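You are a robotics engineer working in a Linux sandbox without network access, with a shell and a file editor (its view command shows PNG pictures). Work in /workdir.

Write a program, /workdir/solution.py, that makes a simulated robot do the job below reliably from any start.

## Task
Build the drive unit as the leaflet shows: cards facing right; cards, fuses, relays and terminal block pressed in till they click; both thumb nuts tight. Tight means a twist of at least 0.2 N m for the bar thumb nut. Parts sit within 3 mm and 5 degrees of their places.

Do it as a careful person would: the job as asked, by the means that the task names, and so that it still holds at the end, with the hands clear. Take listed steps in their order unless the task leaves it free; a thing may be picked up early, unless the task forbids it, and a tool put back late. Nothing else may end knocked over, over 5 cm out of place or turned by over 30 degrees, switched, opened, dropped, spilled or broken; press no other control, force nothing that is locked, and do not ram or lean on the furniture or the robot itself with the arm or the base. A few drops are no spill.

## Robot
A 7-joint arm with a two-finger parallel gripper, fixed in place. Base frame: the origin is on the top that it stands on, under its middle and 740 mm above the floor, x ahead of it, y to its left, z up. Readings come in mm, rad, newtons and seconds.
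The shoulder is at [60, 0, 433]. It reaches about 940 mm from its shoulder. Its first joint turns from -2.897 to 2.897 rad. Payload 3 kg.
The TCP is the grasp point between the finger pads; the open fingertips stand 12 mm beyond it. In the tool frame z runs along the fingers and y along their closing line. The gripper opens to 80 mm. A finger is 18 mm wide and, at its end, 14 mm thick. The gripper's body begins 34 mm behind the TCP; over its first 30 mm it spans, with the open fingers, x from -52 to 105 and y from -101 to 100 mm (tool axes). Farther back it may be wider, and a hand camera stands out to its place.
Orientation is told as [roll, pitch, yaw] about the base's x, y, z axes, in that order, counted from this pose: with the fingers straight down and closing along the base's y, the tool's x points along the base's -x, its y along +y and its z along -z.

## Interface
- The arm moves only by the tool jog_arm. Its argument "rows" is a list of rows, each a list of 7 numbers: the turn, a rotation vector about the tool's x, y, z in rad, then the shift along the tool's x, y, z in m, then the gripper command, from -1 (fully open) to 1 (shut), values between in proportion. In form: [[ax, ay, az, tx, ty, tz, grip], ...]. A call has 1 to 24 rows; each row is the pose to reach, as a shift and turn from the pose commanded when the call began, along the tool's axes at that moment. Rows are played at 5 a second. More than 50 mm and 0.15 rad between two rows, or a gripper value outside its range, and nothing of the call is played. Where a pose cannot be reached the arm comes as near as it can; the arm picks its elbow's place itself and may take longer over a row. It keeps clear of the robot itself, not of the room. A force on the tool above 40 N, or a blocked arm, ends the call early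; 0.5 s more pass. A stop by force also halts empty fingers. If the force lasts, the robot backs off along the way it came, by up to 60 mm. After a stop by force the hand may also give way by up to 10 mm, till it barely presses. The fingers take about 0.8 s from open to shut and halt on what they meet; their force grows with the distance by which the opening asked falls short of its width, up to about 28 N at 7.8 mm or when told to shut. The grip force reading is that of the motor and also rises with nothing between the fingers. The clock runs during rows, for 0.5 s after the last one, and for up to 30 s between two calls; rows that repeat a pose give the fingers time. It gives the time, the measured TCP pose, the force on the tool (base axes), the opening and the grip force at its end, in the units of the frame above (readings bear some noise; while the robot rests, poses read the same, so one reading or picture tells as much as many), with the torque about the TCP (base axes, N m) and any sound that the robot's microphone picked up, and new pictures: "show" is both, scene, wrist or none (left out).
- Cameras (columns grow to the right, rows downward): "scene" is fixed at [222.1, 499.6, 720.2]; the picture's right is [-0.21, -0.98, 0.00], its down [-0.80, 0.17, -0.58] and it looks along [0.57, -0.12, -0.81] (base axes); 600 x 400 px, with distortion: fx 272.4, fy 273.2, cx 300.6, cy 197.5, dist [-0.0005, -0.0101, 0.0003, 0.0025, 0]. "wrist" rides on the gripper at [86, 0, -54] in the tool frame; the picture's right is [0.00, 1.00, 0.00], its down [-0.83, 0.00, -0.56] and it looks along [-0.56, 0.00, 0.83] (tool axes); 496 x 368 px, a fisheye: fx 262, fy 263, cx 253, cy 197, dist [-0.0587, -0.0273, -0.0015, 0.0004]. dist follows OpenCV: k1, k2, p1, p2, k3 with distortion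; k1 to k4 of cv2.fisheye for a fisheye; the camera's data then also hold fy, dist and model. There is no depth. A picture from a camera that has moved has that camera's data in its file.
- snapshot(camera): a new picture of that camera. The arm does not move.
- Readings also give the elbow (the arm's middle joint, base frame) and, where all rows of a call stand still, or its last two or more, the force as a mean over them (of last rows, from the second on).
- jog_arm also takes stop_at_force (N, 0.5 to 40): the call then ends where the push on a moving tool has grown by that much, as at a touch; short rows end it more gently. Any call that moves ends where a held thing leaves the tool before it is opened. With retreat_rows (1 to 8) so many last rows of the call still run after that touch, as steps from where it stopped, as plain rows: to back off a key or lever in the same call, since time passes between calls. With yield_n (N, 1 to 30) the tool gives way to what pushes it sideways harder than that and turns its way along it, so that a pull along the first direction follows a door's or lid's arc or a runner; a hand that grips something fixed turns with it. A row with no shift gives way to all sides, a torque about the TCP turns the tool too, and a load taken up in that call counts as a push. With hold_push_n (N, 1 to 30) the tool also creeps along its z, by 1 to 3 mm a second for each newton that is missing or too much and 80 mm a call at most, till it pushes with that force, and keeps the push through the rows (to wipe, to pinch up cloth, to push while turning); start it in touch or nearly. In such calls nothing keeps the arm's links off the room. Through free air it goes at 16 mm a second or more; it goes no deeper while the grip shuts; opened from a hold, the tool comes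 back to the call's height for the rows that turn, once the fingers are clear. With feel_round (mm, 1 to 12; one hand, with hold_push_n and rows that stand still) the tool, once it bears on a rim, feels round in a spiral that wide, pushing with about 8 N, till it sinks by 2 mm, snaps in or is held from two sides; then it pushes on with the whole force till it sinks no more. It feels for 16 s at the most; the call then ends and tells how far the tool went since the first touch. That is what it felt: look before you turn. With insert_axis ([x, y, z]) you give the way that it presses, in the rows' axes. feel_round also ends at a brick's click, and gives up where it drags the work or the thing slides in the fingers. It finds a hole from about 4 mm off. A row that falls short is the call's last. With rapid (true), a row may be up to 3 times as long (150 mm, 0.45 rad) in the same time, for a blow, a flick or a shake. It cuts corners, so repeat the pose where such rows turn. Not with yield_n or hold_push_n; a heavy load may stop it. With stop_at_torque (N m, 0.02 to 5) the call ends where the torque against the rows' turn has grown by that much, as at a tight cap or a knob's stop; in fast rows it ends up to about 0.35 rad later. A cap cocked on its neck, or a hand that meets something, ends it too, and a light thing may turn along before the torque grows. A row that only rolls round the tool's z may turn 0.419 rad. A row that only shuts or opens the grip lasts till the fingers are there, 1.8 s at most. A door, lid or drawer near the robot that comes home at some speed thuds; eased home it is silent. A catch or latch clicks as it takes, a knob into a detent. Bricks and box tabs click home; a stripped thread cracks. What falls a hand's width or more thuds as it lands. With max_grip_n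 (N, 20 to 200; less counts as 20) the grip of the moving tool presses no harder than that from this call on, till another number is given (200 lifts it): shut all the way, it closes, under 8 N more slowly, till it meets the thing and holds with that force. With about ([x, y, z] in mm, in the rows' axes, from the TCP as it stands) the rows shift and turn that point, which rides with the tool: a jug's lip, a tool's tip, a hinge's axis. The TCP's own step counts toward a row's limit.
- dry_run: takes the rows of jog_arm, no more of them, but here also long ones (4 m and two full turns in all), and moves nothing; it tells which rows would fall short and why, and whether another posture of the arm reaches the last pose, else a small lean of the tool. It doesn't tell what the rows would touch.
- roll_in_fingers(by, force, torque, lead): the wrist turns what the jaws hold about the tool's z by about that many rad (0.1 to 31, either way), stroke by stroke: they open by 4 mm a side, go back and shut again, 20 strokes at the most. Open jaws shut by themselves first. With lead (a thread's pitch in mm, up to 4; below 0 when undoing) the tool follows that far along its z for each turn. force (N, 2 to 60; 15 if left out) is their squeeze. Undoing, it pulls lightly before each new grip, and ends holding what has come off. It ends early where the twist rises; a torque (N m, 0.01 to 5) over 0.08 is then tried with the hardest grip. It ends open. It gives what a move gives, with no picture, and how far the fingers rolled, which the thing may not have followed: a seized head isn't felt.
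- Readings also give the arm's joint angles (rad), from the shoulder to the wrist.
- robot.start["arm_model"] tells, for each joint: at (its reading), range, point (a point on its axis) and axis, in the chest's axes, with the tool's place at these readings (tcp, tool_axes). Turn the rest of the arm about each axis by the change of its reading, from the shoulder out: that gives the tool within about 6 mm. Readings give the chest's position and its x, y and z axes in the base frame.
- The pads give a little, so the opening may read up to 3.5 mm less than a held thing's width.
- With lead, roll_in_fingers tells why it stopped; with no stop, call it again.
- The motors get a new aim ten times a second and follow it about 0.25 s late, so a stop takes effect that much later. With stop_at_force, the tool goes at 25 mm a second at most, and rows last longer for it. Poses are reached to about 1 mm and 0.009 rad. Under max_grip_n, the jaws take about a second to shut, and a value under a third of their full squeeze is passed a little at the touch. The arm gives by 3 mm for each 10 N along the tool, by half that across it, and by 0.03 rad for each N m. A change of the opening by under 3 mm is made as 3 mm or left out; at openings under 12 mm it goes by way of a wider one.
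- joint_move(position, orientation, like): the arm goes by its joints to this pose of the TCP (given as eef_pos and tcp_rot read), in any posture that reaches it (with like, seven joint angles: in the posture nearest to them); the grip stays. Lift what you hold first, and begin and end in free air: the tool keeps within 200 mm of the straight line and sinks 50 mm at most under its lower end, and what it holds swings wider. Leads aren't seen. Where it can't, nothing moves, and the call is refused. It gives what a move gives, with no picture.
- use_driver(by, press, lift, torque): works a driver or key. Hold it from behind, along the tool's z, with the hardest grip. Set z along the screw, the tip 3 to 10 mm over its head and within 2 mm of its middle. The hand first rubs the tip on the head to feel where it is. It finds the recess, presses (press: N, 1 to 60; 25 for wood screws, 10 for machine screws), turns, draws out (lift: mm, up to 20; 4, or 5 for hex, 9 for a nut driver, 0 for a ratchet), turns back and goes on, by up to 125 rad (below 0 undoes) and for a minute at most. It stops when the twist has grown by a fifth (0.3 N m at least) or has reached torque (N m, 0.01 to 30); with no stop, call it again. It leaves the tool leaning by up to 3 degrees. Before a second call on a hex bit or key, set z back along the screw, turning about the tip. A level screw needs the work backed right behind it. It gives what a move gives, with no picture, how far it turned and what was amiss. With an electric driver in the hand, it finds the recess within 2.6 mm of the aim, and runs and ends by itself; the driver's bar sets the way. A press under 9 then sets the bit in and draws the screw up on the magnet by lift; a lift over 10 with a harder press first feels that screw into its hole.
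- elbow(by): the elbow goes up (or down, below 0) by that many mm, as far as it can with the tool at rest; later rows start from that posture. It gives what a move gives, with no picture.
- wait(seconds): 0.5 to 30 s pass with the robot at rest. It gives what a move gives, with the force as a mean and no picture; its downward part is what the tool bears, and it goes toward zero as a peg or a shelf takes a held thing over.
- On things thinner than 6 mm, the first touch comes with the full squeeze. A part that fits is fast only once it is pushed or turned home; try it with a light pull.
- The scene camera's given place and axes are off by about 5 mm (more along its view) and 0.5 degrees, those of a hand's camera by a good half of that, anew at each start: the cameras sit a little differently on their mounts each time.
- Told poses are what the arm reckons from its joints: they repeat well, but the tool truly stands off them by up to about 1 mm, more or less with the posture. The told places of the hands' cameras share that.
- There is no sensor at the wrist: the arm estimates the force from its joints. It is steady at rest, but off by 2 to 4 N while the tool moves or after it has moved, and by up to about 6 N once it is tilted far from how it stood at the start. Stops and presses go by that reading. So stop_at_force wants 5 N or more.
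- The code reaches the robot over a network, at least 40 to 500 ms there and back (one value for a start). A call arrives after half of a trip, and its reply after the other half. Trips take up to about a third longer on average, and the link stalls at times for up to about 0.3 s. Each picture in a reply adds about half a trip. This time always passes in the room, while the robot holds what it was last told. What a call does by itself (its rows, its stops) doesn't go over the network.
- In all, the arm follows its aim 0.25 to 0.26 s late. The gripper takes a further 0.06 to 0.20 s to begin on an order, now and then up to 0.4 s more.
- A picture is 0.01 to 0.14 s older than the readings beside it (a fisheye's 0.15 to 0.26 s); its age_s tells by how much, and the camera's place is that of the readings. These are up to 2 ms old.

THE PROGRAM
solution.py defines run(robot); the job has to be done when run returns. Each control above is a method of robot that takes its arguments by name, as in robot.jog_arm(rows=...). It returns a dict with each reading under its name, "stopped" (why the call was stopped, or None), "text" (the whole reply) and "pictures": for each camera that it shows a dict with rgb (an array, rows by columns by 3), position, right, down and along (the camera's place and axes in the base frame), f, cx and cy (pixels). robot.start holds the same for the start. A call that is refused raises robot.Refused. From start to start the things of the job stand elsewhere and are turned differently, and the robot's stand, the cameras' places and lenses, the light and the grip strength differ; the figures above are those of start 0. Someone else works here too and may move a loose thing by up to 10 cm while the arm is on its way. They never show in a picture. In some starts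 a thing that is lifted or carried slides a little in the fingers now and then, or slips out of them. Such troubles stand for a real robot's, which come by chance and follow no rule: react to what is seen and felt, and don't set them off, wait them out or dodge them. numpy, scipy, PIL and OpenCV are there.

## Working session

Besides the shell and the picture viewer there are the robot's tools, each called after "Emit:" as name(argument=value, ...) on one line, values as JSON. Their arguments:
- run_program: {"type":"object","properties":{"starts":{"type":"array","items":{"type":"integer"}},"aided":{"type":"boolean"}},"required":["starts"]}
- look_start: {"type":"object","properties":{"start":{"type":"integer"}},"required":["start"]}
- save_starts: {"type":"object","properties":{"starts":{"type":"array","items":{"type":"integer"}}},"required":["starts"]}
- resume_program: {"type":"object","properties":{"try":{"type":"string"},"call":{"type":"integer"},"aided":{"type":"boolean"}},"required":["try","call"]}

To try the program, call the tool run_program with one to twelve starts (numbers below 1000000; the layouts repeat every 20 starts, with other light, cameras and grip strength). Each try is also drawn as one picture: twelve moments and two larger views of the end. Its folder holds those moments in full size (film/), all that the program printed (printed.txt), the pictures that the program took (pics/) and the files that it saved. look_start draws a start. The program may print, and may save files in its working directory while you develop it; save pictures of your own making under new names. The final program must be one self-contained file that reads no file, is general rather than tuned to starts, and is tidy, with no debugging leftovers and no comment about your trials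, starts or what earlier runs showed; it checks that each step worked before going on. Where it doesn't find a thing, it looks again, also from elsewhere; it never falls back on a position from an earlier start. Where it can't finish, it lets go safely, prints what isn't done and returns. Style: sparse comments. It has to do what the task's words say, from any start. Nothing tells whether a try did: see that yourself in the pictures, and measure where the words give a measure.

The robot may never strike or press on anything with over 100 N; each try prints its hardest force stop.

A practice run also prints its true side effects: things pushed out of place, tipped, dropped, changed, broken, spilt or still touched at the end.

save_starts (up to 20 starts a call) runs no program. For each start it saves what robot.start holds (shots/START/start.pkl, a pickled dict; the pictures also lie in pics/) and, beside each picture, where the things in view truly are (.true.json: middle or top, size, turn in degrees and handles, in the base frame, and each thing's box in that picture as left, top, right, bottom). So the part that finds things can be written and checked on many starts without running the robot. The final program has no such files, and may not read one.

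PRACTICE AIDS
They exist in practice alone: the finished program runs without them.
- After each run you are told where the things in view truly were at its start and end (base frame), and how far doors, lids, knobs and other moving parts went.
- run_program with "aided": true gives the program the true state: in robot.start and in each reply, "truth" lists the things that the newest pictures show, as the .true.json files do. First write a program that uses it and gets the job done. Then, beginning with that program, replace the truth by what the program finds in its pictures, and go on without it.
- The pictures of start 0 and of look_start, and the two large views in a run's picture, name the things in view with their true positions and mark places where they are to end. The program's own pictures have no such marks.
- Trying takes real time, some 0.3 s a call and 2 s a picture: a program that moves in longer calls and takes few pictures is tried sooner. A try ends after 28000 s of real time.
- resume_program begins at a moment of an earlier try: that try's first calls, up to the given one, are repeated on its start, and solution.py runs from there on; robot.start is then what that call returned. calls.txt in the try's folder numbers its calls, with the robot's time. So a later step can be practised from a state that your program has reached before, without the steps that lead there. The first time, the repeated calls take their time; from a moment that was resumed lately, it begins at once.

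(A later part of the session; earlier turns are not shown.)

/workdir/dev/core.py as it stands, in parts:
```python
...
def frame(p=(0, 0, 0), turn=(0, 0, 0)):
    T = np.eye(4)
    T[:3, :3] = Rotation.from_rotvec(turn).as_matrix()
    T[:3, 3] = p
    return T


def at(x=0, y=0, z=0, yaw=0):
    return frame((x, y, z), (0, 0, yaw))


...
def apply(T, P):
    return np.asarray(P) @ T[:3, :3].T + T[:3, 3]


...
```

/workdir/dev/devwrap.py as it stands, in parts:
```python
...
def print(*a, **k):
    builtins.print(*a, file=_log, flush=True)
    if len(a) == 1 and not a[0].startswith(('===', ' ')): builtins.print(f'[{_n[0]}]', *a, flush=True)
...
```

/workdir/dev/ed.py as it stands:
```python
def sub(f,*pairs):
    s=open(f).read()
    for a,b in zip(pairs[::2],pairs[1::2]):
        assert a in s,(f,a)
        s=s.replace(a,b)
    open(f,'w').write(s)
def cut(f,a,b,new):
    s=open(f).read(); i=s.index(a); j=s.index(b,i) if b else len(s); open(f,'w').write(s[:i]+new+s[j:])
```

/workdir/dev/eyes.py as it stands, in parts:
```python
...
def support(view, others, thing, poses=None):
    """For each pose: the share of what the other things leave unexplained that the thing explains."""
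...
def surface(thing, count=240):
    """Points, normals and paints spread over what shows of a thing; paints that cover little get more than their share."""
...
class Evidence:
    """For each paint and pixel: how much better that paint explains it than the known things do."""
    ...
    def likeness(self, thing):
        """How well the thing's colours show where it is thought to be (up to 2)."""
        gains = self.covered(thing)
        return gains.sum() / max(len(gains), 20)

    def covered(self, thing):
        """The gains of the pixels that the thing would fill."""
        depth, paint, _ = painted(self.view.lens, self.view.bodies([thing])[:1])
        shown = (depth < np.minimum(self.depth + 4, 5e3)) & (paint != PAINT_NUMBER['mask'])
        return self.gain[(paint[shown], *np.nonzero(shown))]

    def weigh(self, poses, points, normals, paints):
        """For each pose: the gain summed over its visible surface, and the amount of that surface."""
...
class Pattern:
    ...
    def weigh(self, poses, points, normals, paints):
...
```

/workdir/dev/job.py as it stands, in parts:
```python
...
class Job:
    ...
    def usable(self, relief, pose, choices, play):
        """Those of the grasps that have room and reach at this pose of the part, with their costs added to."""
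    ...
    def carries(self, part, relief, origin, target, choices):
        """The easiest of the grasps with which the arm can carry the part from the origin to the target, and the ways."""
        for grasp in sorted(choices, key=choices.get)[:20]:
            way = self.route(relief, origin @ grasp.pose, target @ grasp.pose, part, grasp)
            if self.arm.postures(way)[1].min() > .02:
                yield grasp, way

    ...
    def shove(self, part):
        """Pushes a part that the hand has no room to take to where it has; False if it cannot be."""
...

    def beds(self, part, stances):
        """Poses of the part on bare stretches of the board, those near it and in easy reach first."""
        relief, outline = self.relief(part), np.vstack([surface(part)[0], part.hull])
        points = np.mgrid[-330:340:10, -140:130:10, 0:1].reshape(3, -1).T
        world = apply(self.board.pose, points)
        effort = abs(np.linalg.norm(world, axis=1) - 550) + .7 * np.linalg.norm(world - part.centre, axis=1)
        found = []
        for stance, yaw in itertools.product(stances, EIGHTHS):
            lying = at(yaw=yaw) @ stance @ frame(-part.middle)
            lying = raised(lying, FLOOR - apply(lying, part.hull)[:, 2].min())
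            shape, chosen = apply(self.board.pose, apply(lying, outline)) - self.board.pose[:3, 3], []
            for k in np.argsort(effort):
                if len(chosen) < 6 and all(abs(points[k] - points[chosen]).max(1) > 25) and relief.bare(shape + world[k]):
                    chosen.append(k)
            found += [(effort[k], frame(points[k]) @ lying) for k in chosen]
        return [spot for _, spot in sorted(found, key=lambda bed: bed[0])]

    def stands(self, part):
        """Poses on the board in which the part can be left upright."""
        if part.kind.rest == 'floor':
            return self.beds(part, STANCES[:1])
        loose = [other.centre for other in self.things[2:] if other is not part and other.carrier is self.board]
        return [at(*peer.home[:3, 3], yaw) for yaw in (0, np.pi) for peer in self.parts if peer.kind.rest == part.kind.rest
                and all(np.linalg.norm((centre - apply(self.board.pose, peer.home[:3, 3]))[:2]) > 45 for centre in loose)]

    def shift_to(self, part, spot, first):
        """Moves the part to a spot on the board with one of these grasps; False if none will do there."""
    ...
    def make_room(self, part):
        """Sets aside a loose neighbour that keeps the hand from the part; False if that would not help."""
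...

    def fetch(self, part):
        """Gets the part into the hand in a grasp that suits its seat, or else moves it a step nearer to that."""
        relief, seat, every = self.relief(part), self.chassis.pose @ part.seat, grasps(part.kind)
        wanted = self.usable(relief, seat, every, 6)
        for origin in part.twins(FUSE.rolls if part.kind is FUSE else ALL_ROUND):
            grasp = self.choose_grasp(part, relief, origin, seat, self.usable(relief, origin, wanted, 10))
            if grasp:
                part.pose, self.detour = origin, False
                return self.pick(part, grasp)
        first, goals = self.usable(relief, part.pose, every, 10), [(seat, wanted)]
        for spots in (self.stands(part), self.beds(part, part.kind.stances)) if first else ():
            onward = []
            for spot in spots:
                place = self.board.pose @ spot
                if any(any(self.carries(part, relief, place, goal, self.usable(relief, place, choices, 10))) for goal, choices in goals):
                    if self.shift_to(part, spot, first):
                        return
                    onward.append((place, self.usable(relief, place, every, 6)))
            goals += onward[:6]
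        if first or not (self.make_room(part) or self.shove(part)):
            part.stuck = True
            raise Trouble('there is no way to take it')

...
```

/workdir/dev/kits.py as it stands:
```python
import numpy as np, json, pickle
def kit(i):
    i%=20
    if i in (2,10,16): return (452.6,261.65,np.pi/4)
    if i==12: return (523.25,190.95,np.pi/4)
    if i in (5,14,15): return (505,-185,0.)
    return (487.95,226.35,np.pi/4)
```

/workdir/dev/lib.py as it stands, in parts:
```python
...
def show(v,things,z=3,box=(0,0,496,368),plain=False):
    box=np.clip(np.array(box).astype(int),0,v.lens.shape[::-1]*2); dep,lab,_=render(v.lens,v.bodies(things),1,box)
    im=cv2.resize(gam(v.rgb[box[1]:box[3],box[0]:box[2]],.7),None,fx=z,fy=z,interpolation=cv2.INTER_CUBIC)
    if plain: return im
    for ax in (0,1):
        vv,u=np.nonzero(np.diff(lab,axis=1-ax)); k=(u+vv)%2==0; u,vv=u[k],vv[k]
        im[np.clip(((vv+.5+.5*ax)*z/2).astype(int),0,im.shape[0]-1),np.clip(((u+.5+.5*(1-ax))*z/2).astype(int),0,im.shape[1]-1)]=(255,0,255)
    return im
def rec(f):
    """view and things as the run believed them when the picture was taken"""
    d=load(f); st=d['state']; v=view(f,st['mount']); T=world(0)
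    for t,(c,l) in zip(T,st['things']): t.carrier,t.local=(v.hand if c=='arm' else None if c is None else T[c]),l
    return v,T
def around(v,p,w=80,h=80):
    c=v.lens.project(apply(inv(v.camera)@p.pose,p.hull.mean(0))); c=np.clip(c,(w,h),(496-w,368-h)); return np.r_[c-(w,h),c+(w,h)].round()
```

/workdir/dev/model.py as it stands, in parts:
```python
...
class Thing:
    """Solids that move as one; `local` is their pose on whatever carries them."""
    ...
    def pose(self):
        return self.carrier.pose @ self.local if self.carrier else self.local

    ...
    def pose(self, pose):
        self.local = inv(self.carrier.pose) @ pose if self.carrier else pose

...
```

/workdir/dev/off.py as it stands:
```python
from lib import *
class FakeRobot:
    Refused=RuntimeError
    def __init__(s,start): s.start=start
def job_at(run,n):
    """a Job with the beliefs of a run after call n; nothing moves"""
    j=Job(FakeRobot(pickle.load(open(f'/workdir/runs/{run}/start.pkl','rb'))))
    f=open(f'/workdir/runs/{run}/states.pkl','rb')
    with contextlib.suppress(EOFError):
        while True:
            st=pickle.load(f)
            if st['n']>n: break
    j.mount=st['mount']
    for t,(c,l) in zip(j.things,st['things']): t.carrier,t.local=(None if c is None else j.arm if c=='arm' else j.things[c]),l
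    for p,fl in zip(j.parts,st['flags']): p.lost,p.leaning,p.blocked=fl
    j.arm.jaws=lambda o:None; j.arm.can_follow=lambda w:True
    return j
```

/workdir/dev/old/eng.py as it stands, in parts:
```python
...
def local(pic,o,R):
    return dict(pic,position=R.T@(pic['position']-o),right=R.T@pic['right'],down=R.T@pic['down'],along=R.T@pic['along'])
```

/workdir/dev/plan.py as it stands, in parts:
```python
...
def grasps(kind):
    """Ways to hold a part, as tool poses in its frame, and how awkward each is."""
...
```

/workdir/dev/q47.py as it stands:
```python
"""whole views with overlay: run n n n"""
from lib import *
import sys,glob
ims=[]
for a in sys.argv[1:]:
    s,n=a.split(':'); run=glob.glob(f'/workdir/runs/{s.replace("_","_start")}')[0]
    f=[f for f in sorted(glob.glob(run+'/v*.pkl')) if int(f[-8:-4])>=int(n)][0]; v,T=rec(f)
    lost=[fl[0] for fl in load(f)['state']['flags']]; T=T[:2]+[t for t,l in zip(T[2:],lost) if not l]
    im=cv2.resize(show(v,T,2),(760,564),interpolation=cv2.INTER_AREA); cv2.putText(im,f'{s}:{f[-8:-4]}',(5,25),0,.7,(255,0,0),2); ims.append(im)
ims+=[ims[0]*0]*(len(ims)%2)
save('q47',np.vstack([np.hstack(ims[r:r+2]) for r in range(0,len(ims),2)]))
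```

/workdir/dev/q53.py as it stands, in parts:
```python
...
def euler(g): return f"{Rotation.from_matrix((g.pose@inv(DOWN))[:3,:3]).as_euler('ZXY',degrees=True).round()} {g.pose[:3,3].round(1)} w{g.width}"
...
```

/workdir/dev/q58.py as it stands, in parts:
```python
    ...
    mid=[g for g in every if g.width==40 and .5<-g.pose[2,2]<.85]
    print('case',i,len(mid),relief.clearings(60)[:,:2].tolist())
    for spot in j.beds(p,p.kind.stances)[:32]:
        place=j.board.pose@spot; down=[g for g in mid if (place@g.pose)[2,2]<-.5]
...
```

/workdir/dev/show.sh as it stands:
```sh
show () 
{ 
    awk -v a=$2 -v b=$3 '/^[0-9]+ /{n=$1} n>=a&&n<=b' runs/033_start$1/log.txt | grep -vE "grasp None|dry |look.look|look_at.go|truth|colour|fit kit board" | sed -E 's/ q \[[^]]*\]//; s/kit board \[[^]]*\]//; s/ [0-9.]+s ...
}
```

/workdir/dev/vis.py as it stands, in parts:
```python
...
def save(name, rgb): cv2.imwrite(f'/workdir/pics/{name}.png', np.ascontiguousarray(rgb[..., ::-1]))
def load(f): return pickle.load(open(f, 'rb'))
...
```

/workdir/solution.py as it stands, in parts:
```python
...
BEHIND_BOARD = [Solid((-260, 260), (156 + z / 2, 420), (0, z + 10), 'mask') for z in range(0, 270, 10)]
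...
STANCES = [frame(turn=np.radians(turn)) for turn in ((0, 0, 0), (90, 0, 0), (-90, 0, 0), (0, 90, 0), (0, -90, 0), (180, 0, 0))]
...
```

```bash
cd /workdir/dev; export OMP_NUM_THREADS=1 OPENBLAS_NUM_THREADS=1; python3 q57.py 16 15| grep -v stand | tr -s ' ' | cut -c1-150; python3 q58.py 16 2>&1 | tail -3;  sed -i 's/,relief.clearings(60)\[:,:2\].tolist()//; s/j.beds(p,p.kind.stances)\[:32\]/[s for s in j.beds(p,p.kind.stances) if s[2,0]<0 and s[0,3]<100][:20]/' q58.py; python3 q58.py 16 | tr -s ' ' | cut -c1-130
```

```text
case 16 first 6
 bed [-150. -140. 17.] [1. 0.] -1.0 [0, 0, 0, 0, 0, 0, 0, 0, 2, 0, 0, 0, 0] [0, 0, 0, 0, 0, 0, 0, 0, 0, 0, 0, 0, 0] first 0 False
 bed [-150. -140. 17.] [-0. -1.] -1.0 [0, 0, 0, 0, 0, 0, 0, 2, 15, 2, 0, 2, 0] [0, 0, 0, 0, 0, 0, 0, 1, 1, 1, 0, 1, 0] first 3 True
 bed [-150. -140. 17.] [-1. 0.] 1.0 [0, 0, 0, 1, 0, 1, 0, 0, 0, 0, 0, 0, 0] [0, 0, 0, 1, 0, 1, 0, 0, 0, 0, 0, 0, 0] first 0 False
 bed [-160. -140. 17.] [ 0.7 -0.7] -1.0 [0, 0, 0, 0, 0, 0, 0, 1, 13, 1, 0, 1, 0] [0, 0, 0, 0, 0, 0, 0, 1, 0, 1, 0, 1, 0] first 6 True
 bed [-170. -140. 17.] [-0.7 -0.7] -1.0 [0, 0, 0, 0, 0, 0, 3, 1, 17, 1, 0, 1, 0] [0, 0, 0, 0, 0, 0, 0, 1, 0, 1, 0, 1, 0] first 3 True
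 bed [-170. -120. 17.] [-0.7 -0.7] 1.0 [2, 0, 4, 1, 0, 1, 0, 0, 0, 0, 0, 0, 1] [1, 0, 0, 1, 0, 1, 0, 0, 0, 0, 0, 0, 0] first 0 False
 bed [-170. -120. 17.] [ 0.7 -0.7] 1.0 [0, 0, 0, 1, 0, 1, 0, 0, 0, 0, 0, 0, 0] [0, 0, 0, 1, 0, 1, 0, 0, 0, 0, 0, 0, 0] first 0 False
 bed [-180. -140. 17.] [1. 0.] -1.0 [0, 0, 0, 0, 0, 0, 0, 0, 2, 0, 0, 0, 0] [0, 0, 0, 0, 0, 0, 0, 0, 0, 0, 0, 0, 0] first 6 True
 bed [-180. -140. 17.] [-0. -1.] -1.0 [0, 0, 0, 0, 0, 0, 0, 2, 15, 2, 0, 2, 0] [0, 0, 0, 0, 0, 0, 0, 1, 1, 1, 0, 1, 0] first 3 True
 bed [-180. -140. 17.] [-1. 0.] 1.0 [0, 0, 0, 1, 0, 1, 0, 0, 0, 0, 0, 0, 0] [0, 0, 0, 1, 0, 1, 0, 0, 0, 0, 0, 0, 0] first 0 False
 bed [-190. -140. 17.] [ 0.7 -0.7] -1.0 [0, 0, 0, 0, 0, 0, 0, 1, 13, 1, 0, 1, 0] [0, 0, 0, 0, 0, 0, 0, 1, 0, 1, 0, 1, 0] first 6 True
 bed [-200. -140. 17.] [-0.7 -0.7] -1.0 [0, 0, 0, 0, 0, 0, 3, 1, 17, 1, 0, 1, 0] [0, 0, 0, 0, 0, 0, 0, 1, 0, 1, 0, 1, 0] first 3 True
 bed [-210. -140. 17.] [1. 0.] -1.0 [0, 0, 0, 0, 0, 0, 0, 0, 2, 0, 0, 0, 0] [0, 0, 0, 0, 0, 0, 0, 0, 0, 0, 0, 0, 0] first 6 True
 bed [-210. -140. 17.] [-1. 0.] -1.0 [0, 0, 0, 0, 0, 0, 0, 1, 10, 1, 0, 1, 0] [0, 0, 0, 0, 0, 0, 0, 1, 0, 1, 0, 1, 0] first 3 True
 bed [-210. -140. 17.] [-0. -1.] -1.0 [0, 0, 0, 0, 0, 0, 0, 2, 15, 2, 0, 2, 0] [0, 0, 0, 0, 0, 0, 0, 1, 1, 1, 0, 1, 0] first 3 True
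 bed [-210. -140. 17.] [-1. 0.] 1.0 [0, 0, 2, 1, 0, 1, 0, 0, 0, 0, 0, 0, 0] [0, 0, 0, 1, 0, 1, 0, 0, 0, 0, 0, 0, 0] first 0 False
 bed [-220. -140. 17.] [ 0.7 -0.7] -1.0 [0, 0, 0, 0, 0, 0, 0, 1, 13, 1, 0, 1, 0] [0, 0, 0, 0, 0, 0, 0, 1, 0, 1, 0, 1, 0] first 6 True
 bed [-230. -140. 17.] [-0.7 -0.7] -1.0 [0, 0, 0, 0, 0, 0, 3, 1, 17, 1, 0, 1, 0] [0, 0, 0, 0, 0, 0, 0, 1, 0, 1, 0, 1, 0] first 2 True
 bed [-240. -140. 17.] [1. 0.] -1.0 [0, 0, 0, 0, 0, 0, 0, 0, 11, 0, 0, 0, 0] [0, 0, 0, 0, 0, 0, 0, 0, 0, 0, 0, 0, 0] first 6 True
 bed [-240. -140. 17.] [-1. 0.] -1.0 [0, 0, 0, 0, 0, 0, 0, 1, 3, 1, 0, 1, 0] [0, 0, 0, 0, 0, 0, 0, 1, 0, 1, 0, 1, 0] first 2 True
 bed [-240. -140. 17.] [-0. -1.] -1.0 [0, 0, 0, 0, 0, 0, 0, 2, 15, 2, 0, 2, 0] [0, 0, 0, 0, 0, 0, 0, 1, 1, 1, 0, 1, 0] first 6 True
 bed [-240. -140. 17.] [-1. 0.] 1.0 [0, 0, 1, 1, 0, 1, 0, 0, 0, 0, 0, 0, 0] [0, 0, 0, 1, 0, 1, 0, 0, 0, 0, 0, 0, 0] first 0 False
 bed [-240. -140. 17.] [ 1. -0.] 1.0 [0, 0, 2, 0, 0, 0, 0, 0, 0, 0, 0, 0, 0] [0, 0, 0, 0, 0, 0, 0, 0, 0, 0, 0, 0, 0] first 0 False
 bed [-250. -140. 17.] [ 0.7 -0.7] -1.0 [0, 0, 0, 0, 0, 0, 0, 1, 13, 1, 0, 1, 0] [0, 0, 0, 0, 0, 0, 0, 1, 0, 1, 0, 1, 0] first 6 True
 bed [-260. -140. 17.] [-0.7 -0.7] -1.0 [0, 0, 0, 0, 0, 0, 3, 1, 17, 1, 0, 1, 0] [0, 0, 0, 0, 0, 0, 0, 1, 0, 1, 0, 1, 0] first 2 True
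 bed [-270. -140. 17.] [1. 0.] -1.0 [0, 0, 0, 0, 0, 0, 0, 0, 11, 0, 0, 0, 0] [0, 0, 0, 0, 0, 0, 0, 0, 0, 0, 0, 0, 0] first 6 True
 bed [-270. -140. 17.] [-1. 0.] -1.0 [0, 0, 0, 0, 0, 0, 0, 1, 0, 1, 0, 1, 0] [0, 0, 0, 0, 0, 0, 0, 0, 0, 0, 0, 0, 0] first 2 True
 bed [-270. -140. 17.] [-0. -1.] -1.0 [0, 0, 0, 0, 0, 0, 0, 2, 15, 2, 0, 2, 0] [0, 0, 0, 0, 0, 0, 0, 1, 1, 1, 0, 1, 0] first 5 True
 bed [-270. -140. 17.] [-1. 0.] 1.0 [0, 0, 0, 1, 0, 1, 0, 0, 0, 0, 0, 0, 0] [0, 0, 0, 1, 0, 1, 0, 0, 0, 0, 0, 0, 0] first 0 False
 bed [-270. -140. 17.] [ 1. -0.] 1.0 [0, 0, 2, 0, 0, 0, 0, 0, 0, 0, 0, 0, 0] [0, 0, 0, 0, 0, 0, 0, 0, 0, 0, 0, 0, 0] first 0 False
 bed [-280. -140. 17.] [ 0.7 -0.7] -1.0 [0, 0, 0, 0, 0, 0, 0, 1, 13, 1, 0, 1, 0] [0, 0, 0, 0, 0, 0, 0, 1, 0, 1, 0, 1, 0] first 6 True
 bed [-290. -140. 17.] [-0.7 -0.7] -1.0 [0, 0, 0, 0, 0, 0, 3, 1, 17, 1, 0, 1, 0] [0, 0, 0, 0, 0, 0, 0, 1, 0, 1, 0, 1, 0] first 2 True
 bed [-300. -140. 17.] [1. 0.] -1.0 [0, 0, 0, 0, 0, 0, 0, 0, 11, 0, 0, 0, 0] [0, 0, 0, 0, 0, 0, 0, 0, 0, 0, 0, 0, 0] first 6 True
 bed [-300. -140. 17.] [-0. -1.] -1.0 [0, 0, 0, 0, 0, 0, 0, 2, 15, 2, 0, 2, 0] [0, 0, 0, 0, 0, 0, 0, 1, 1, 1, 0, 1, 0] first 3 True
 bed [-300. -140. 17.] [-1. 0.] 1.0 [0, 0, 0, 1, 0, 1, 0, 0, 0, 0, 0, 0, 0] [0, 0, 0, 1, 0, 1, 0, 0, 0, 0, 0, 0, 0] first 0 False
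 bed [-300. -140. 17.] [ 1. -0.] 1.0 [0, 0, 2, 0, 0, 0, 0, 0, 0, 0, 0, 0, 0] [0, 0, 0, 0, 0, 0, 0, 0, 0, 0, 0, 0, 0] first 0 False
 bed [-310. -140. 17.] [ 0.7 -0.7] -1.0 [0, 0, 0, 0, 0, 0, 0, 1, 13, 1, 0, 1, 0] [0, 0, 0, 0, 0, 0, 0, 1, 0, 1, 0, 1, 0] first 6 True
 bed [-320. -140. 17.] [-0.7 -0.7] -1.0 [0, 0, 0, 0, 0, 0, 3, 2, 19, 2, 0, 2, 0] [0, 0, 0, 0, 0, 0, 0, 1, 1, 1, 0, 1, 0] first 2 True
 bed [180. 110. 17.] [-0. -1.] 1.0 [0, 0, 0, 1, 0, 1, 0, 0, 0, 0, 0, 0, 0] [0, 0, 0, 1, 0, 1, 0, 0, 0, 0, 0, 0, 0] first 0 False
 bed [190. 50. 17.] [-0. -1.] 1.0 [0, 0, 1, 0, 0, 0, 0, 0, 0, 0, 0, 0, 0] [0, 0, 0, 0, 0, 0, 0, 0, 0, 0, 0, 0, 0] first 0 False
 bed [190. -40. 17.] [-0. -1.] 1.0 [0, 0, 0, 1, 0, 1, 0, 0, 0, 0, 0, 0, 0] [0, 0, 0, 1, 0, 1, 0, 0, 0, 0, 0, 0, 0] first 0 False
case 15 first 34
 bed [-150. -130. 17.] [-0. -1.] -1.0 [0, 0, 0, 0, 0, 0, 0, 0, 2, 25] [0, 0, 0, 0, 0, 0, 0, 0, 1, 1] first 18 True
 bed [-160. -140. 17.] [ 0.7 -0.7] -1.0 [0, 0, 0, 0, 0, 0, 0, 0, 1, 15] [0, 0, 0, 0, 0, 0, 0, 0, 1, 1] first 32 True
 bed [-170. -140. 17.] [-0.7 -0.7] -1.0 [0, 0, 0, 0, 0, 0, 0, 0, 1, 15] [0, 0, 0, 0, 0, 0, 0, 0, 1, 1] first 23 True
 bed [-170. -120. 17.] [-0.7 -0.7] 1.0 [2, 3, 4, 0, 0, 0, 3, 0, 0, 0] [1, 1, 1, 0, 0, 0, 1, 0, 0, 0] first 0 False
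 bed [-170. -120. 17.] [ 0.7 -0.7] 1.0 [0, 0, 0, 1, 0, 0, 0, 0, 0, 0] [0, 0, 0, 1, 0, 0, 0, 0, 0, 0] first 0 False
 bed [-180. -140. 17.] [-0. -1.] -1.0 [0, 0, 0, 0, 0, 0, 0, 0, 2, 25] [0, 0, 0, 0, 0, 0, 0, 0, 1, 1] first 18 True
 bed [-190. -140. 17.] [ 0.7 -0.7] -1.0 [0, 0, 0, 0, 0, 0, 0, 0, 1, 15] [0, 0, 0, 0, 0, 0, 0, 0, 1, 1] first 31 True
 bed [-200. -140. 17.] [-0.7 -0.7] -1.0 [0, 0, 0, 0, 0, 0, 0, 0, 1, 15] [0, 0, 0, 0, 0, 0, 0, 0, 1, 1] first 23 True
 bed [-210. -140. 17.] [-0. -1.] -1.0 [0, 0, 0, 0, 0, 0, 0, 0, 2, 25] [0, 0, 0, 0, 0, 0, 0, 0, 1, 1] first 18 True
 bed [-220. -140. 17.] [ 0.7 -0.7] -1.0 [0, 0, 0, 0, 0, 0, 0, 0, 1, 15] [0, 0, 0, 0, 0, 0, 0, 0, 1, 1] first 28 True
 bed [-230. -140. 17.] [-0.7 -0.7] -1.0 [0, 0, 0, 0, 0, 0, 0, 0, 1, 15] [0, 0, 0, 0, 0, 0, 0, 0, 1, 1] first 23 True
 bed [-240. -140. 17.] [1. 0.] -1.0 [0, 0, 0, 0, 0, 0, 0, 0, 0, 9] [0, 0, 0, 0, 0, 0, 0, 0, 0, 1] first 31 True
 bed [-240. -140. 17.] [0. 1.] -1.0 [0, 0, 0, 0, 0, 0, 0, 0, 0, 7] [0, 0, 0, 0, 0, 0, 0, 0, 0, 0] first 15 True
 bed [-240. -140. 17.] [-0. -1.] -1.0 [0, 0, 0, 0, 0, 0, 0, 0, 2, 25] [0, 0, 0, 0, 0, 0, 0, 0, 1, 1] first 18 True
 bed [-240. -140. 17.] [ 1. -0.] 1.0 [0, 2, 2, 0, 0, 0, 1, 0, 0, 0] [0, 1, 1, 0, 0, 0, 1, 0, 0, 0] first 0 False
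 bed [-240. -140. 17.] [0. 1.] 1.0 [0, 2, 2, 0, 0, 0, 1, 0, 0, 0] [0, 0, 0, 0, 0, 0, 0, 0, 0, 0] first 0 False
 bed [-250. -140. 17.] [ 0.7 -0.7] -1.0 [0, 0, 0, 0, 0, 0, 0, 0, 1, 15] [0, 0, 0, 0, 0, 0, 0, 0, 1, 1] first 19 True
 bed [-260. -140. 17.] [-0.7 -0.7] -1.0 [0, 0, 0, 0, 0, 0, 0, 0, 1, 15] [0, 0, 0, 0, 0, 0, 0, 0, 1, 1] first 19 True
 bed [-270. -140. 17.] [1. 0.] -1.0 [0, 0, 0, 0, 0, 0, 0, 0, 0, 9] [0, 0, 0, 0, 0, 0, 0, 0, 0, 1] first 27 True
 bed [-270. -140. 17.] [-1. 0.] -1.0 [0, 0, 0, 0, 0, 0, 0, 0, 1, 2] [0, 0, 0, 0, 0, 0, 0, 0, 0, 0] first 15 True
 bed [-270. -140. 17.] [-0. -1.] -1.0 [0, 0, 0, 0, 0, 0, 0, 0, 2, 25] [0, 0, 0, 0, 0, 0, 0, 0, 1, 1] first 18 True
 bed [-270. -140. 17.] [ 1. -0.] 1.0 [0, 2, 2, 0, 0, 0, 1, 0, 0, 0] [0, 1, 1, 0, 0, 0, 1, 0, 0, 0] first 0 False
 bed [-280. -140. 17.] [ 0.7 -0.7] -1.0 [0, 0, 0, 0, 0, 0, 0, 0, 1, 15] [0, 0, 0, 0, 0, 0, 0, 0, 1, 1] first 16 True
 bed [-290. -140. 17.] [-0.7 -0.7] -1.0 [0, 0, 0, 0, 0, 0, 0, 0, 1, 15] [0, 0, 0, 0, 0, 0, 0, 0, 1, 1] first 15 True
 bed [-300. -140. 17.] [1. 0.] -1.0 [0, 0, 0, 0, 0, 0, 0, 0, 0, 9] [0, 0, 0, 0, 0, 0, 0, 0, 0, 1] first 23 True
 bed [-300. -140. 17.] [-1. 0.] -1.0 [0, 0, 0, 0, 0, 0, 0, 0, 1, 1] [0, 0, 0, 0, 0, 0, 0, 0, 0, 0] first 15 True
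 bed [-300. -140. 17.] [-0. -1.] -1.0 [0, 0, 0, 0, 0, 0, 0, 0, 2, 25] [0, 0, 0, 0, 0, 0, 0, 0, 1, 1] first 22 True
 bed [-300. -140. 17.] [-1. 0.] 1.0 [0, 1, 1, 1, 0, 0, 0, 0, 0, 0] [0, 0, 0, 0, 0, 0, 0, 0, 0, 0] first 0 False
 bed [-300. -140. 17.] [ 1. -0.] 1.0 [0, 2, 2, 0, 0, 0, 1, 0, 0, 0] [0, 1, 1, 0, 0, 0, 1, 0, 0, 0] first 0 False
 bed [-310. -140. 17.] [ 0.7 -0.7] -1.0 [0, 0, 0, 0, 0, 0, 0, 0, 1, 15] [0, 0, 0, 0, 0, 0, 0, 0, 1, 1] first 20 True
 bed [-320. -140. 17.] [-0.7 -0.7] -1.0 [0, 0, 0, 0, 0, 0, 0, 0, 2, 25] [0, 0, 0, 0, 0, 0, 0, 0, 1, 1] first 15 True
 bed [180. 110. 17.] [-0. -1.] 1.0 [0, 0, 0, 1, 0, 0, 0, 0, 0, 0] [0, 0, 0, 1, 0, 0, 0, 0, 0, 0] first 0 False
 bed [210. 50. 17.] [ 0.7 -0.7] 1.0 [0, 0, 0, 1, 0, 0, 0, 0, 0, 0] [0, 0, 0, 1, 0, 0, 0, 0, 0, 0] first 0 False
 bed [210. 110. 17.] [-0. -1.] 1.0 [0, 0, 0, 1, 0, 0, 0, 0, 0, 0] [0, 0, 0, 1, 0, 0, 0, 0, 0, 0] first 0 False
    print('case',i,len(mid),relief.clearings(60)[:,:2].tolist())
                            ^^^^^^^^^^^^^^^^
AttributeError: 'Relief' object has no attribute 'clearings'
case 16 108
[-150. -140.] [1. 0.] -1.0 room 2 reach 27 both 2 | -0.9 [-52. 6. -44.] [ -48. -134. 27.]
[-150. -140.] [0. 1.] -1.0 room 1 reach 54 both 1 | 0.0 [ -45. -45. -112.] [-105. -1. 93.]
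[-150. -140.] [-1. 0.] -1.0 room 12 reach 27 both 0 | -6.8 [ -9. -22. 12.] [-182. -118. 16.]
[-150. -140.] [-0. -1.] -1.0 room 29 reach 54 both 29 | -14.8 [-9. 22. 12.] [-128. -172. 16.]
[-160. -140.] [ 0.7 -0.7] -1.0 room 15 reach 54 both 15 | -6.9 [-9. 26. 12.] [-119. -144. 16.]
[-160. -130.] [0.7 0.7] -1.0 room 0 reach 27 both 0 | 24.8 [-31. 85. -96.] [-136. 15. 88.]
[-170. -140.] [-0.7 -0.7] -1.0 room 15 reach 54 both 15 | -6.9 [ -9. -22. 12.] [-208. -147. 16.]
[-170. -130.] [-0.7 0.7] -1.0 room 6 reach 0 both 0 | -6.7 [-9. 22. 12.] [-209. -122. 16.]
[-180. -140.] [1. 0.] -1.0 room 3 reach 27 both 3 | -2.6 [-9. 28. 12.] [-141. -112. 12.]
[-180. -140.] [0. 1.] -1.0 room 1 reach 46 both 0 | -1.9 [ -45. -45. -138.] [-135. 15. 115.]
[-180. -140.] [-1. 0.] -1.0 room 12 reach 27 both 0 | -6.8 [ -9. -22. 12.] [-212. -118. 16.]
[-180. -140.] [-0. -1.] -1.0 room 29 reach 54 both 29 | -14.8 [-9. 22. 12.] [-158. -172. 16.]
[-190. -140.] [ 0.7 -0.7] -1.0 room 15 reach 54 both 15 | -6.9 [-9. 22. 12.] [-152. -147. 16.]
[-190. -130.] [0.7 0.7] -1.0 room 0 reach 27 both 0 | 2.7 [-52. 2. -44.] [-116. -53. 33.]
[-200. -140.] [-0.7 -0.7] -1.0 room 15 reach 54 both 15 | -6.9 [ -9. -24. 12.] [-240. -146. 16.]
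[-200. -130.] [-0.7 0.7] -1.0 room 0 reach 0 both 0 | 0.8 [-10. -27. 1.] [-209. -83. 22.]
[-210. -140.] [1. 0.] -1.0 room 3 reach 27 both 3 | -3.5 [-52. 6. -48.] [-105. -134. 29.]
[-210. -140.] [0. 1.] -1.0 room 3 reach 22 both 0 | -3.4 [-52. -2. -44.] [-208. -38. 27.]
[-210. -140.] [-1. 0.] -1.0 room 13 reach 50 both 12 | -6.8 [ -9. -22. 12.] [-242. -118. 16.]
[-210. -140.] [-0. -1.] -1.0 room 29 reach 54 both 29 | -14.8 [-9. 22. 12.] [-188. -172. 16.]
```

```bash
cd /workdir/dev; export OMP_NUM_THREADS=1 OPENBLAS_NUM_THREADS=1; python3 -c "
from ed import *
sub('job.py','onward[:6]','onward','np.mgrid[-330:340:10, -140:130:10, 0:1]','np.mgrid[-320:330:10, -130:110:10, 0:1]')
sub('q53.py','import sys','import sys,warnings; warnings.simplefilter(\"ignore\")')
"; (python3 q53.py 18 15 0 10 8 > /tmp/a.txt 2>&1 &  python3 q53.py 16 17 13 11 > /tmp/b.txt 2>&1; wait); cat /tmp/a.txt /tmp/b.txt | tr -s ' ' | cut -c1-420
```

```text
0 | start41 | axis | [-286. 57. 25.] | pick axis [ 50. -90. 0.] [-16.7 12.8 64.8] w14 | down [-150. -130. 17.] up [-0. -1. 0.] x [-0. -0. -1.] | pick axis [180. 0. 55.] [-7. 0. 74.4] w40 | down [-318. -57. 44.] up [0. 0. 1.] x [-1. 0. 0.] | pick axis [180. 0. 22.] [-2.1 0. 74.6] w40 | OK | 18s
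8 | start46 | axis | [-166. -34. 22.] | STUCK | 1s
10 | start47 | proce | [-307. 52. 24.] | pick proce [-130. -90. 0.] [ 16.7 -12.8 64.8] w14 | down [-170. -120. 14.] up [-0.7 -0.7 0. ] x [0. 0. 1.] | pick proce [180. 0. -36.] [10.7 -0. 72.3] w40 | OK | 4s
15 | start50 | axis | [-138. -87. 23.] | pick axis [ 90. -90. 0.] [-13.7 6. 64.8] w14 | down [-150. -130. 17.] up [-0. -1. 0.] x [-0. -0. -1.] | pick axis [180. 0. 55.] [-7. 0. 74.4] w40 | down [-266. -57. 44.] up [0. 0. 1.] x [-1. 0. 0.] | pick axis [180. 0. 15.] [-1.4 0. 74.8] w40 | OK | 18s
18 | start55 | axis | [-165. 52. 17.] | shove [ 0. 20. -0.] | STUCK | 34s
11 | start47 | axis | [-184. -4. 22.] | STUCK | 3s
13 | start50 | relay | [209. -47. 27.] | pick relay [-90. 0. 10.] [-0. -1.7 35.8] w22 | down [ 50. 100. 26.] up [0. 0. 1.] x [1. 0. 0.] | STUCK | 205s
16 | start52 | axis | [-165. -39. 18.] | pick axis [100. -90. 0.] [-15.1 6.8 64.8] w14 | down [-150. -130. 17.] up [-0. -1. 0.] x [-0. -0. -1.] | pick axis [180. 0. 55.] [-7. 0. 74.4] w40 | down [-318. 58. 44.] up [0. 0. 1.] x [-1. 0. 0.] | pick axis [180. 0. 30.] [-2.7 0. 74.3] w40 | OK | 17s
17 | start55 | proce | [199. 59. 13.] | STUCK | 4s
```

```bash
cd /workdir/dev; export OMP_NUM_THREADS=1 OPENBLAS_NUM_THREADS=1; python3 -c "
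from ed import *
sub('plan.py','''        holds += [(frame((0, 0, height / 2)''','''        holds += [(frame((0, 0, height), (np.pi, 0, 0)) @ hold, width, rank) for hold, width, rank in holds]
        holds += [(frame((0, 0, height / 2)''')
"; cat > q59.py <<'E'
from off import *
import sys,warnings; warnings.simplefilter('ignore')
from q53 import euler
cases=pickle.load(open('stuck.pkl','rb'))
run,k,n=cases[18]; j=job_at(run,n+1); p=j.parts[k]; p.lost=False
p.pose=frame(j.board.pose[:3,1]*20)@p.pose
relief=j.relief(p); every=grasps(p.kind); first=j.usable(relief,p.pose,every,10)
print([euler(g) for g in first]); print([(q.name[:4],apply(q.local,q.middle).round()) for q in j.parts if q.carrier is j.board and not q.lost])
beds=j.beds(p,p.kind.stances); print(len(beds))
for spot in [s for s in beds if s[2,0]<0][:12]:
    place=j.board.pose@spot; f=j.usable(relief,place,first,6); print(apply(spot,p.middle).round(),spot[:2,2].round(1),len(f),any(j.carries(p,relief,p.pose,place,f)),sum(.5<-g.pose[2,2]<.85 for g in j.usable(relief,place,every,10)))
E
(python3 q53.py 13 > /tmp/a.txt 2>&1 &  python3 q59.py > /tmp/b.txt 2>&1; wait); cat /tmp/a.txt /tmp/b.txt | tr -s ' ' | cut -c1-420
```

```text
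13 | start50 | relay | [209. -47. 27.] | STUCK | 157s
['[ 90. -90. 0.] [-13.7 12. 64.8] w14', '[ 70. -90. 0.] [-16.1 7.7 64.8] w14', '[ 70. -90. 0.] [-16.1 13.7 64.8] w14', '[ 60. -90. 0.] [-16.6 10.2 64.8] w14', '[-90. 90. 0.] [-13.7 12. 64.8] w14', '[-80. 90. 0.] [-15.1 18.8 64.8] w14', '[-80. 90. 0.] [-15.1 24.8 64.8] w14']
[('proc', array([198., 59., 13.])), ('axis', array([-165., 72., 17.])), ('axis', array([-258., -57., 44.])), ('axis', array([-206., -57., 44.])), ('clam', array([ 0., -124., 20.])), ('thum', array([315., -47., 16.])), ('thum', array([315., 18., 16.]))]
94
[-150. -120. 17.] [1. 0.] 2 False 0
[-150. -120. 17.] [-1. 0.] 6 True 0
[-150. -130. 17.] [0. 1.] 2 True 0
[-150. -130. 17.] [-0. -1.] 4 True 29
[-160. -130. 17.] [0.7 0.7] 3 True 0
[-160. -130. 17.] [ 0.7 -0.7] 0 False 0
[-170. -120. 17.] [-0.7 0.7] 0 False 0
[-170. -120. 17.] [-0.7 -0.7] 6 True 12
[-180. -130. 17.] [0. 1.] 0 False 0
[-230. -130. 17.] [-0.7 0.7] 4 True 0
[-290. -130. 17.] [0.7 0.7] 0 False 0
[-290. -130. 17.] [-0.7 0.7] 6 True 0
```

```bash
cd /workdir/dev; export OMP_NUM_THREADS=1 OPENBLAS_NUM_THREADS=1; cat > e68.py <<'E'
from ed import *
sub('job.py','''        if first or not (self.make_room(part) or self.shove(part)):
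            part.stuck = True
''','''        if not (self.bring_out(part, first) if first else self.make_room(part) or self.shove(part)):
            part.stuck = True
''','''    def fetch(self, part):''','''    def bring_out(self, part, first):
        """Moves a part, lying as it does, to where the arm reaches best; False if it is there already."""
        stance = max(STANCES, key=lambda stance: stance[2] @ part.local[2])
        spots = [spot for spot in self.beds(part, [stance], 0)[:16] if part.kind.rest != 'holder']
        return any(np.linalg.norm((spot - part.local)[:2, 3]) > 80 and self.shift_to(part, spot, first) for spot in spots[:1])

    def fetch(self, part):''',
'def beds(self, part, stances):','def beds(self, part, stances, pull=.7):','+ .7 * np.linalg.norm(world - part.centre','+ pull * np.linalg.norm(world - part.centre',
'return self.beds(part, STANCES[:1])','return self.beds(part, STANCES[:1])[:16]','self.beds(part, part.kind.stances)) if first','self.beds(part, part.kind.stances)[:120]) if first')
E
cp job.py /tmp/job_before.py; python3 e68.py; sed -i 's/stance\[2\] @ part.local\[2\]/stance[2, :3] @ part.local[2, :3]/; s/for spot in spots\[:1\])/for spot in spots)/' job.py; python3 q53.py 13 | tr -s ' ' | cut -c1-520
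```

```text
13 | start50 | relay | [209. -47. 27.] | pick relay [ 90. 0. -158.] [ 0. -2.1 4.9] w22 | down [ 40. 100. 26.] up [ 0. -0. -1.] x [1. 0. 0.] | STUCK | 85s
```

```bash
cd /workdir/dev; export OMP_NUM_THREADS=1 OPENBLAS_NUM_THREADS=1; cp /tmp/job_before.py job.py; cat > e69.py <<'E'
from ed import *
sub('job.py','return self.beds(part, STANCES[:1])','return self.beds(part, STANCES[:1])[:16]','self.beds(part, part.kind.stances)) if first','self.beds(part, part.kind.stances)[:120]) if first')
sub('plan.py','''        holds += [(frame((0, 0, height), (np.pi, 0, 0)) @ hold, width, rank) for hold, width, rank in holds]
''','')
E
python3 e69.py; cd ..; source dev/show.sh; grep -n "^\[" runs/033_start43/printed.txt | sed -n 1,30p | cut -c1-90; grep -n "=== part 9" runs/033_start43/log.txt
```

```text
1:[23] DROP 0 fuse at row 1 of 16 far 22
2:[23] fuse: it slipped out of the fingers
3:[75] DROP 1 fuse at row 4 of 16 far 90
4:[75] fuse: it slipped out of the fingers
5:[155] relay: it is not where it was
6:[209] DROP 4 terminal block at row 3 of 9 far 43
7:[209] terminal block: it slipped out of the fingers
8:[294] DROP 6 fan at row 0 of 11 far 0
9:[294] fan: it slipped out of the fingers
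10:[350] processor card: it slipped out of the fingers
11:[362] processor card: there is no way to take it
12:[377] processor card: it is not where it was
13:[408] processor card: it is not where it was
14:[419] processor card: there is no way to take it
15:[423] FAILED 7
16:[423] axis card: there is no way to take it
17:[434] axis card: there is no way to take it
18:[438] FAILED 8
19:[448] axis card: the hand touched something
20:[452] axis card: the hand touched something
21:[456] axis card: the hand touched something
22:[460] axis card: the hand touched something
23:[464] axis card: the hand touched something
24:[468] axis card: the hand touched something
25:[472] axis card: the hand touched something
26:[476] axis card: the hand touched something
27:[480] axis card: the hand touched something
28:[484] axis card: the hand touched something
29:[516] FAILED 9
30:[553] axis card: it did not go in
745:=== part 9 axis card call 438 real 1457s cpu 339s
1631:=== part 9 axis card call 952 real 4107s cpu 747s
```

```bash
cd /workdir; source dev/show.sh; show 43 439 453 140 | grep -v "^ *fit\|^ *like" | head -24; show 43 350 380 130 | grep -v "^ *fit\|^ *like" | head -24;  cd dev; python3 q47.py 033_43:444 033_43:372
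```

```text
 grasp (array([-0., 0., 30.]), array([ 2.7, 0. , 74.3]), 40)
440 951s pick.go 16 tcp [-310.3 -56.5 142.3] F [1.9 1.1 2.3] w 49.8 
442 958s fetch.pick 4 tcp [-309.5 -57.1 103.3] F [ 0.3 -0.9 2.7] w 49.8 
444 964s fetch.pick 3 tcp [-309.8 -57. 80.6] F [ 1.8 -1.1 4. ] w 49.8 
445 965s fetch.pick 1 tcp [-309.8 -56.9 80.7] F [ 1.9 -0.9 3.9] w 39.2 
446 966s fetch.pick 3 seat [-265. -74.4 8.2 5.2 41.5 2.6] F [ 1.8 -1.3 0.7] w 39.2 
447 970s align.go 15 seat [-1.3 -0.9 93.4 -7.5 6.5 3.2] F [-3.2 -2.8 4.7] w 39.0 
448 972s align.align 4 seat [ 1.6 0.8 80.4 -0.6 1.5 -0.8] F [ 0.1 -1.4 4.9] w 39.0 stopped in row 3: the force on the tool changed by as muc
axis card: the hand touched something
449 973s install.recover 1 seat [ 1.9 0.8 80.5 0.2 -3.5 -1.4] F [ 1.8 -0.1 5. ] w 39.0 
450 974s install.recover 1 seat [ 2. 0.7 80.4 0.2 -3.5 -1.4] F [ 2. -0.3 4.9] w 39.0 
451 975s align.go 3 seat [-1. -0.3 92.5 -1.5 -1.5 -2.3] F [ 0.6 -1.3 0.2] w 39.0 
452 977s align.align 4 seat [ 1.4 0.3 80.8 -2.4 -5.5 -1.8] F [ 2. -2.1 3.5] w 39.0 stopped in row 3: the force on the tool changed by as muc
axis card: the hand touched something
453 978s install.recover 1 seat [ 0.8 -0.3 81.1 -2.4 -5.5 -1.8] F [ 3. -2.3 3.6] w 39.0 
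350 664s align.align 4 seat [-0.2 -0.9 57.6 -3.7 -0.4 1.3] F [ 1.2 -0.5 1.7] w 0.0 stopped in row 4: the held thing left the tool;
processor card: it slipped out of the fingers
351 666s install.recover 1 seat [-0.2 -0.9 57.9 -3.7 -2.4 1.3] F [ 1. -0.4 1.5] w 0.0 
352 667s install.recover 1 tcp [-102.3 17.4 150.9] F [ 0.9 -0.6 1.5] w 8.0 
353 668s install.recover 2 tcp [-102.5 17.5 169.7] F [ 2.5 -1.3 -0.3] w 8.0 
 hunt 1.1555725 [-92.73 8.86 26.14 -0.04 1.57 0.04]
 hunted [-0.02 0.06 0.08 0.1 0.08 0.02 0.03 0.22] [ 0.01 0.42 0.58 0.46 0.21 0.04 -0.36 0.91] 7 False [-87.3 17.91 110.96 3.13 0. 
processor card: there is no way to take it
363 704s install.recover 1 tcp [-57.7 11.3 140.4] F [ 0.2 -0.2 0.6] w 8.0 
364 706s install.recover 3 tcp [-57.9 11. 169.8] F [ 1.9 -1.6 -0.7] w 8.0 
 hunt 0.97394186 [-97.65 15.91 26.86 0.05 1.57 -0.04]
 hunted [-0.01 0.07 0.13 0.1 0.05 -0.05 0.01 0.07] [ 0.08 0.63 0.83 0.6 0.44 0.39 -0. 0.51] 2 False [-86.85 15.67 35.22 -0.01 0.1 
 grasp (array([-0., 0., 0.]), array([-0., 0., 75.]), 40)
375 744s fetch.pick 1 tcp [-62.6 13.6 140. ] F [-0.2 0.5 0.2] w 49.8 
376 746s pick.go 5 tcp [-80.2 19. 169.6] F [ 1.1 -1.9 0. ] w 49.8 
processor card: it is not where it was
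378 758s install.recover 1 tcp [-80.1 18.9 169.5] F [ 1. -2. 0.] w 49.8 
379 759s install.recover 1 tcp [-80.1 18.9 169.5] F [ 0.9 -1.9 0. ] w 49.8 
```

View /workdir/pics/q47.png

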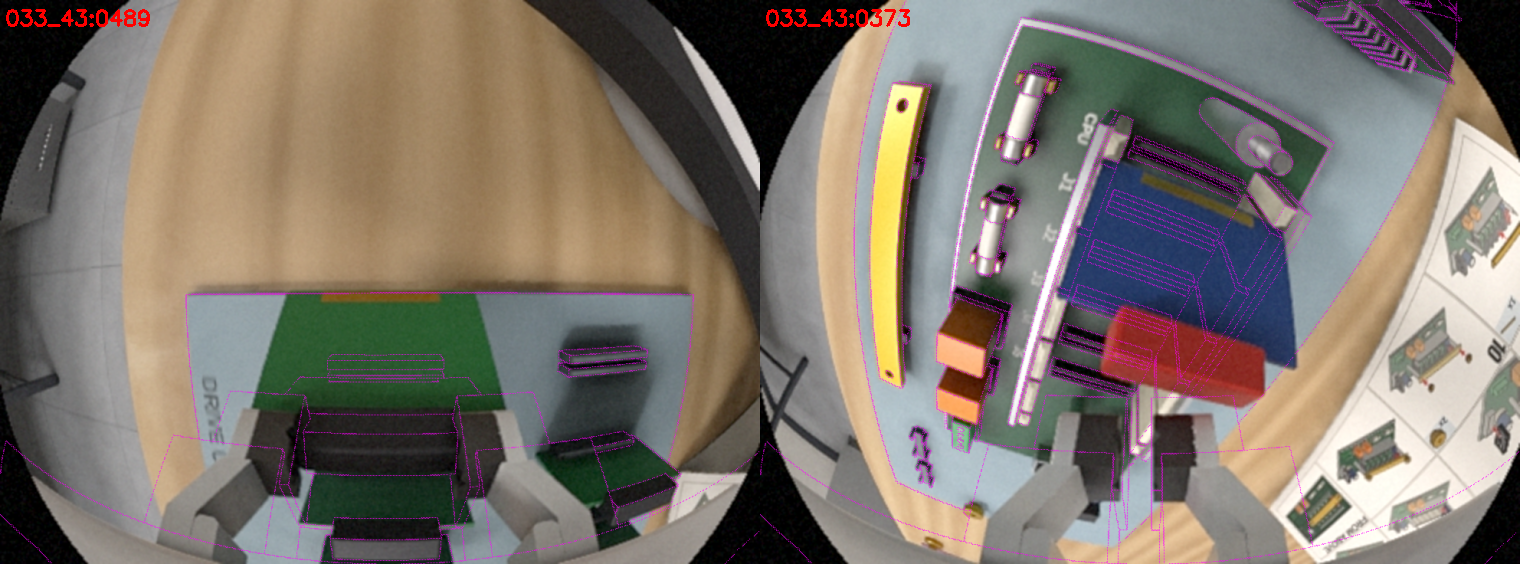

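```bash
cd /workdir; source dev/show.sh; grep -n "^\[" runs/033_start52/printed.txt | grep -i "card\|FAIL" | cut -c1-70 | head; show 52 478 530 150 | grep -E "hunt|truth|slipp|found" | cut -c1-200 | head -20; grep -h truth runs/033_start52/log.txt | grep -i axis | head -2 | cut -c1-200
```

```text
12:[499] DROP 10 axis card at row 0 of 12 far 0
13:[499] axis card: it slipped out of the fingers
14:[530] axis card: it was not found
15:[560] axis card: it was not found
16:[564] FAILED 10
17:[609] DROP 12 axis card at row 2 of 15 far 21
18:[609] axis card: it slipped out of the fingers
19:[621] axis card: there is no way to take it
20:[632] axis card: there is no way to take it
21:[636] FAILED 12
axis card: it slipped out of the fingers
 hunt 1.3448467 [12.83 3.67 92.31 1.87 -2.52 0.01]
 hunted [-0.23 -0.04 0.04 -0.15 -0.29 0.04 0.02 -0.23] [-3.19 -3.21 0.52 -2.85 -2.94 -2.36 -1.98 -2.96] 2 True [ 24.47 -67.74 7.88 -0.92 -1.25 -1.06]
 hunt 0.0 [-263. 196.13 36.82 -1.25 1.14 -1.14]
 hunt 0.0 [-138.66 204.17 36.36 1.43 -0.79 -0.79]
 hunt 0.0 [ 67.06 177.52 37.5 0.8 -1.7 -1.71]
 hunt 0.0 [-483.58 45.9 72.2 2.07 2.37 0.01]
 hunt 0.0 [-87.93 183.94 2.13 0. 0. -1.11]
axis card: it was not found
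   truth [('axis driver card', [336.0, 87.0, 44.0], 45.0, 3)]
   truth [('axis driver card', [336.0, 87.0, 44.0], 45.0, 3)]
```

```bash
cd /workdir/dev; export OMP_NUM_THREADS=1 OPENBLAS_NUM_THREADS=1; cat > q60.py <<'E'
from lib import *
import glob
ims=[]
for f in [f for f in sorted(glob.glob('../runs/033_start52/v*.pkl')) if 485<int(f[-8:-4])<531]:
    v,T=rec(f); p=T[12]; p.carrier,p.local=T[0],p.home; O=[t for t in T if t is not p]
    e=Evidence(v,O+[Thing('l',BEHIND_BOARD,T[0],at())]); g=e.covered(p); w=e.weigh(p.pose[None],*surface(p))
    print(f[-8:-4],support(v,O,p),round(e.likeness(p),2),len(g),np.array(w).ravel())
    ims.append(show(v,T,2,around(v,p,60,60),True))
ims+=[ims[0]*0]*(-len(ims)%6)
save('q60',np.vstack([np.hstack(ims[r:r+6]) for r in range(0,len(ims),6)]))
E
python3 q60.py; grep -n "def palette" -B12 -A22 eyes.py | cut -c1-170
```

```text
0491 [0.74] 1.43 966 [67.77 40.38]
0493 [0.72] 1.57 1658 [61.64 43.56]
0505 [0.3] -0.74 226 [-9.11 19.92]
0508 [0.] 0.0 0 [0. 0.]
0511 [0.] 0.0 0 [0. 0.]
0514 [0.68] 0.13 342 [ 4.71 34.01]
0521 [0.5] -0.25 255 [-4.9  22.35]
0524 [0.] 0.0 0 [0. 0.]
0527 [0.74] 1.21 359 [45.71 42.17]
0530 [0.65] 0.48 435 [10.06 38.96]
93-          'blue': (14, 29, 68), 'red': (160, 30, 24), 'mask': (0, 0, 0)}
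94-PAINT_NUMBER = {name: k for k, name in enumerate(PAINTS)}
95-TONES = (88, 96, 18)
96-
97-
98-def tone(rgb):
99-    """Numbers colours by their tint and brightness."""
100-    red, green, blue = np.moveaxis(np.log(np.maximum(rgb, 0) + 12), -1, 0)
101-    steps = 25 * (red - green) + 40, 25 * (blue - green) + 65, (red + green + blue) / .6 - 12
102-    return np.ravel_multi_index(np.array(steps, int), TONES, 'clip')
103-
104-
105:def palette(cast, exposure, white):
106-    """How often each paint shows as each tone, in shade and glare, with colour cast and exposure that uncertain."""
107-    random = np.random.default_rng(0)
108-    normal, lit = random.normal(size=(40000, 9)), random.random((40000, 1))
109-    table = []
110-    for name, rgb in PAINTS.items():
111-        shade, gloss = (.3, -8) if name in ('board', 'wood') else (1.4, -6)
112-        light = np.exp(exposure * normal[:, :1]) * lit ** shade * ((np.array(rgb) / 255) ** 2.2 + np.exp(gloss + 2 * normal[:, 1:2]))
113-        seen = 255 * light ** (1 / 2.2)
114-        seen += .1 * normal[:, 2:3] * (seen - seen.mean(1, keepdims=True))
115-        seen = np.minimum(seen * (1 + cast * normal[:, 3:6]), white) + 1.5 * normal[:, 6:]
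116-        counts = np.bincount(tone(seen), minlength=np.prod(TONES)).reshape(TONES)
117-        table.append(ndimage.gaussian_filter(counts / len(seen), (.7, .7, 1)).ravel())
118-    return np.float32(table)
119-
120-
121-def surface(thing, count=240):
122-    """Points, normals and paints spread over what shows of a thing; paints that cover little get more than their share."""
123-    random = np.random.default_rng(0)
124-    rows = []
125-    for solid in thing.solids:
126-        size = solid.hi - solid.lo
127-        faces = size.prod() / size
```

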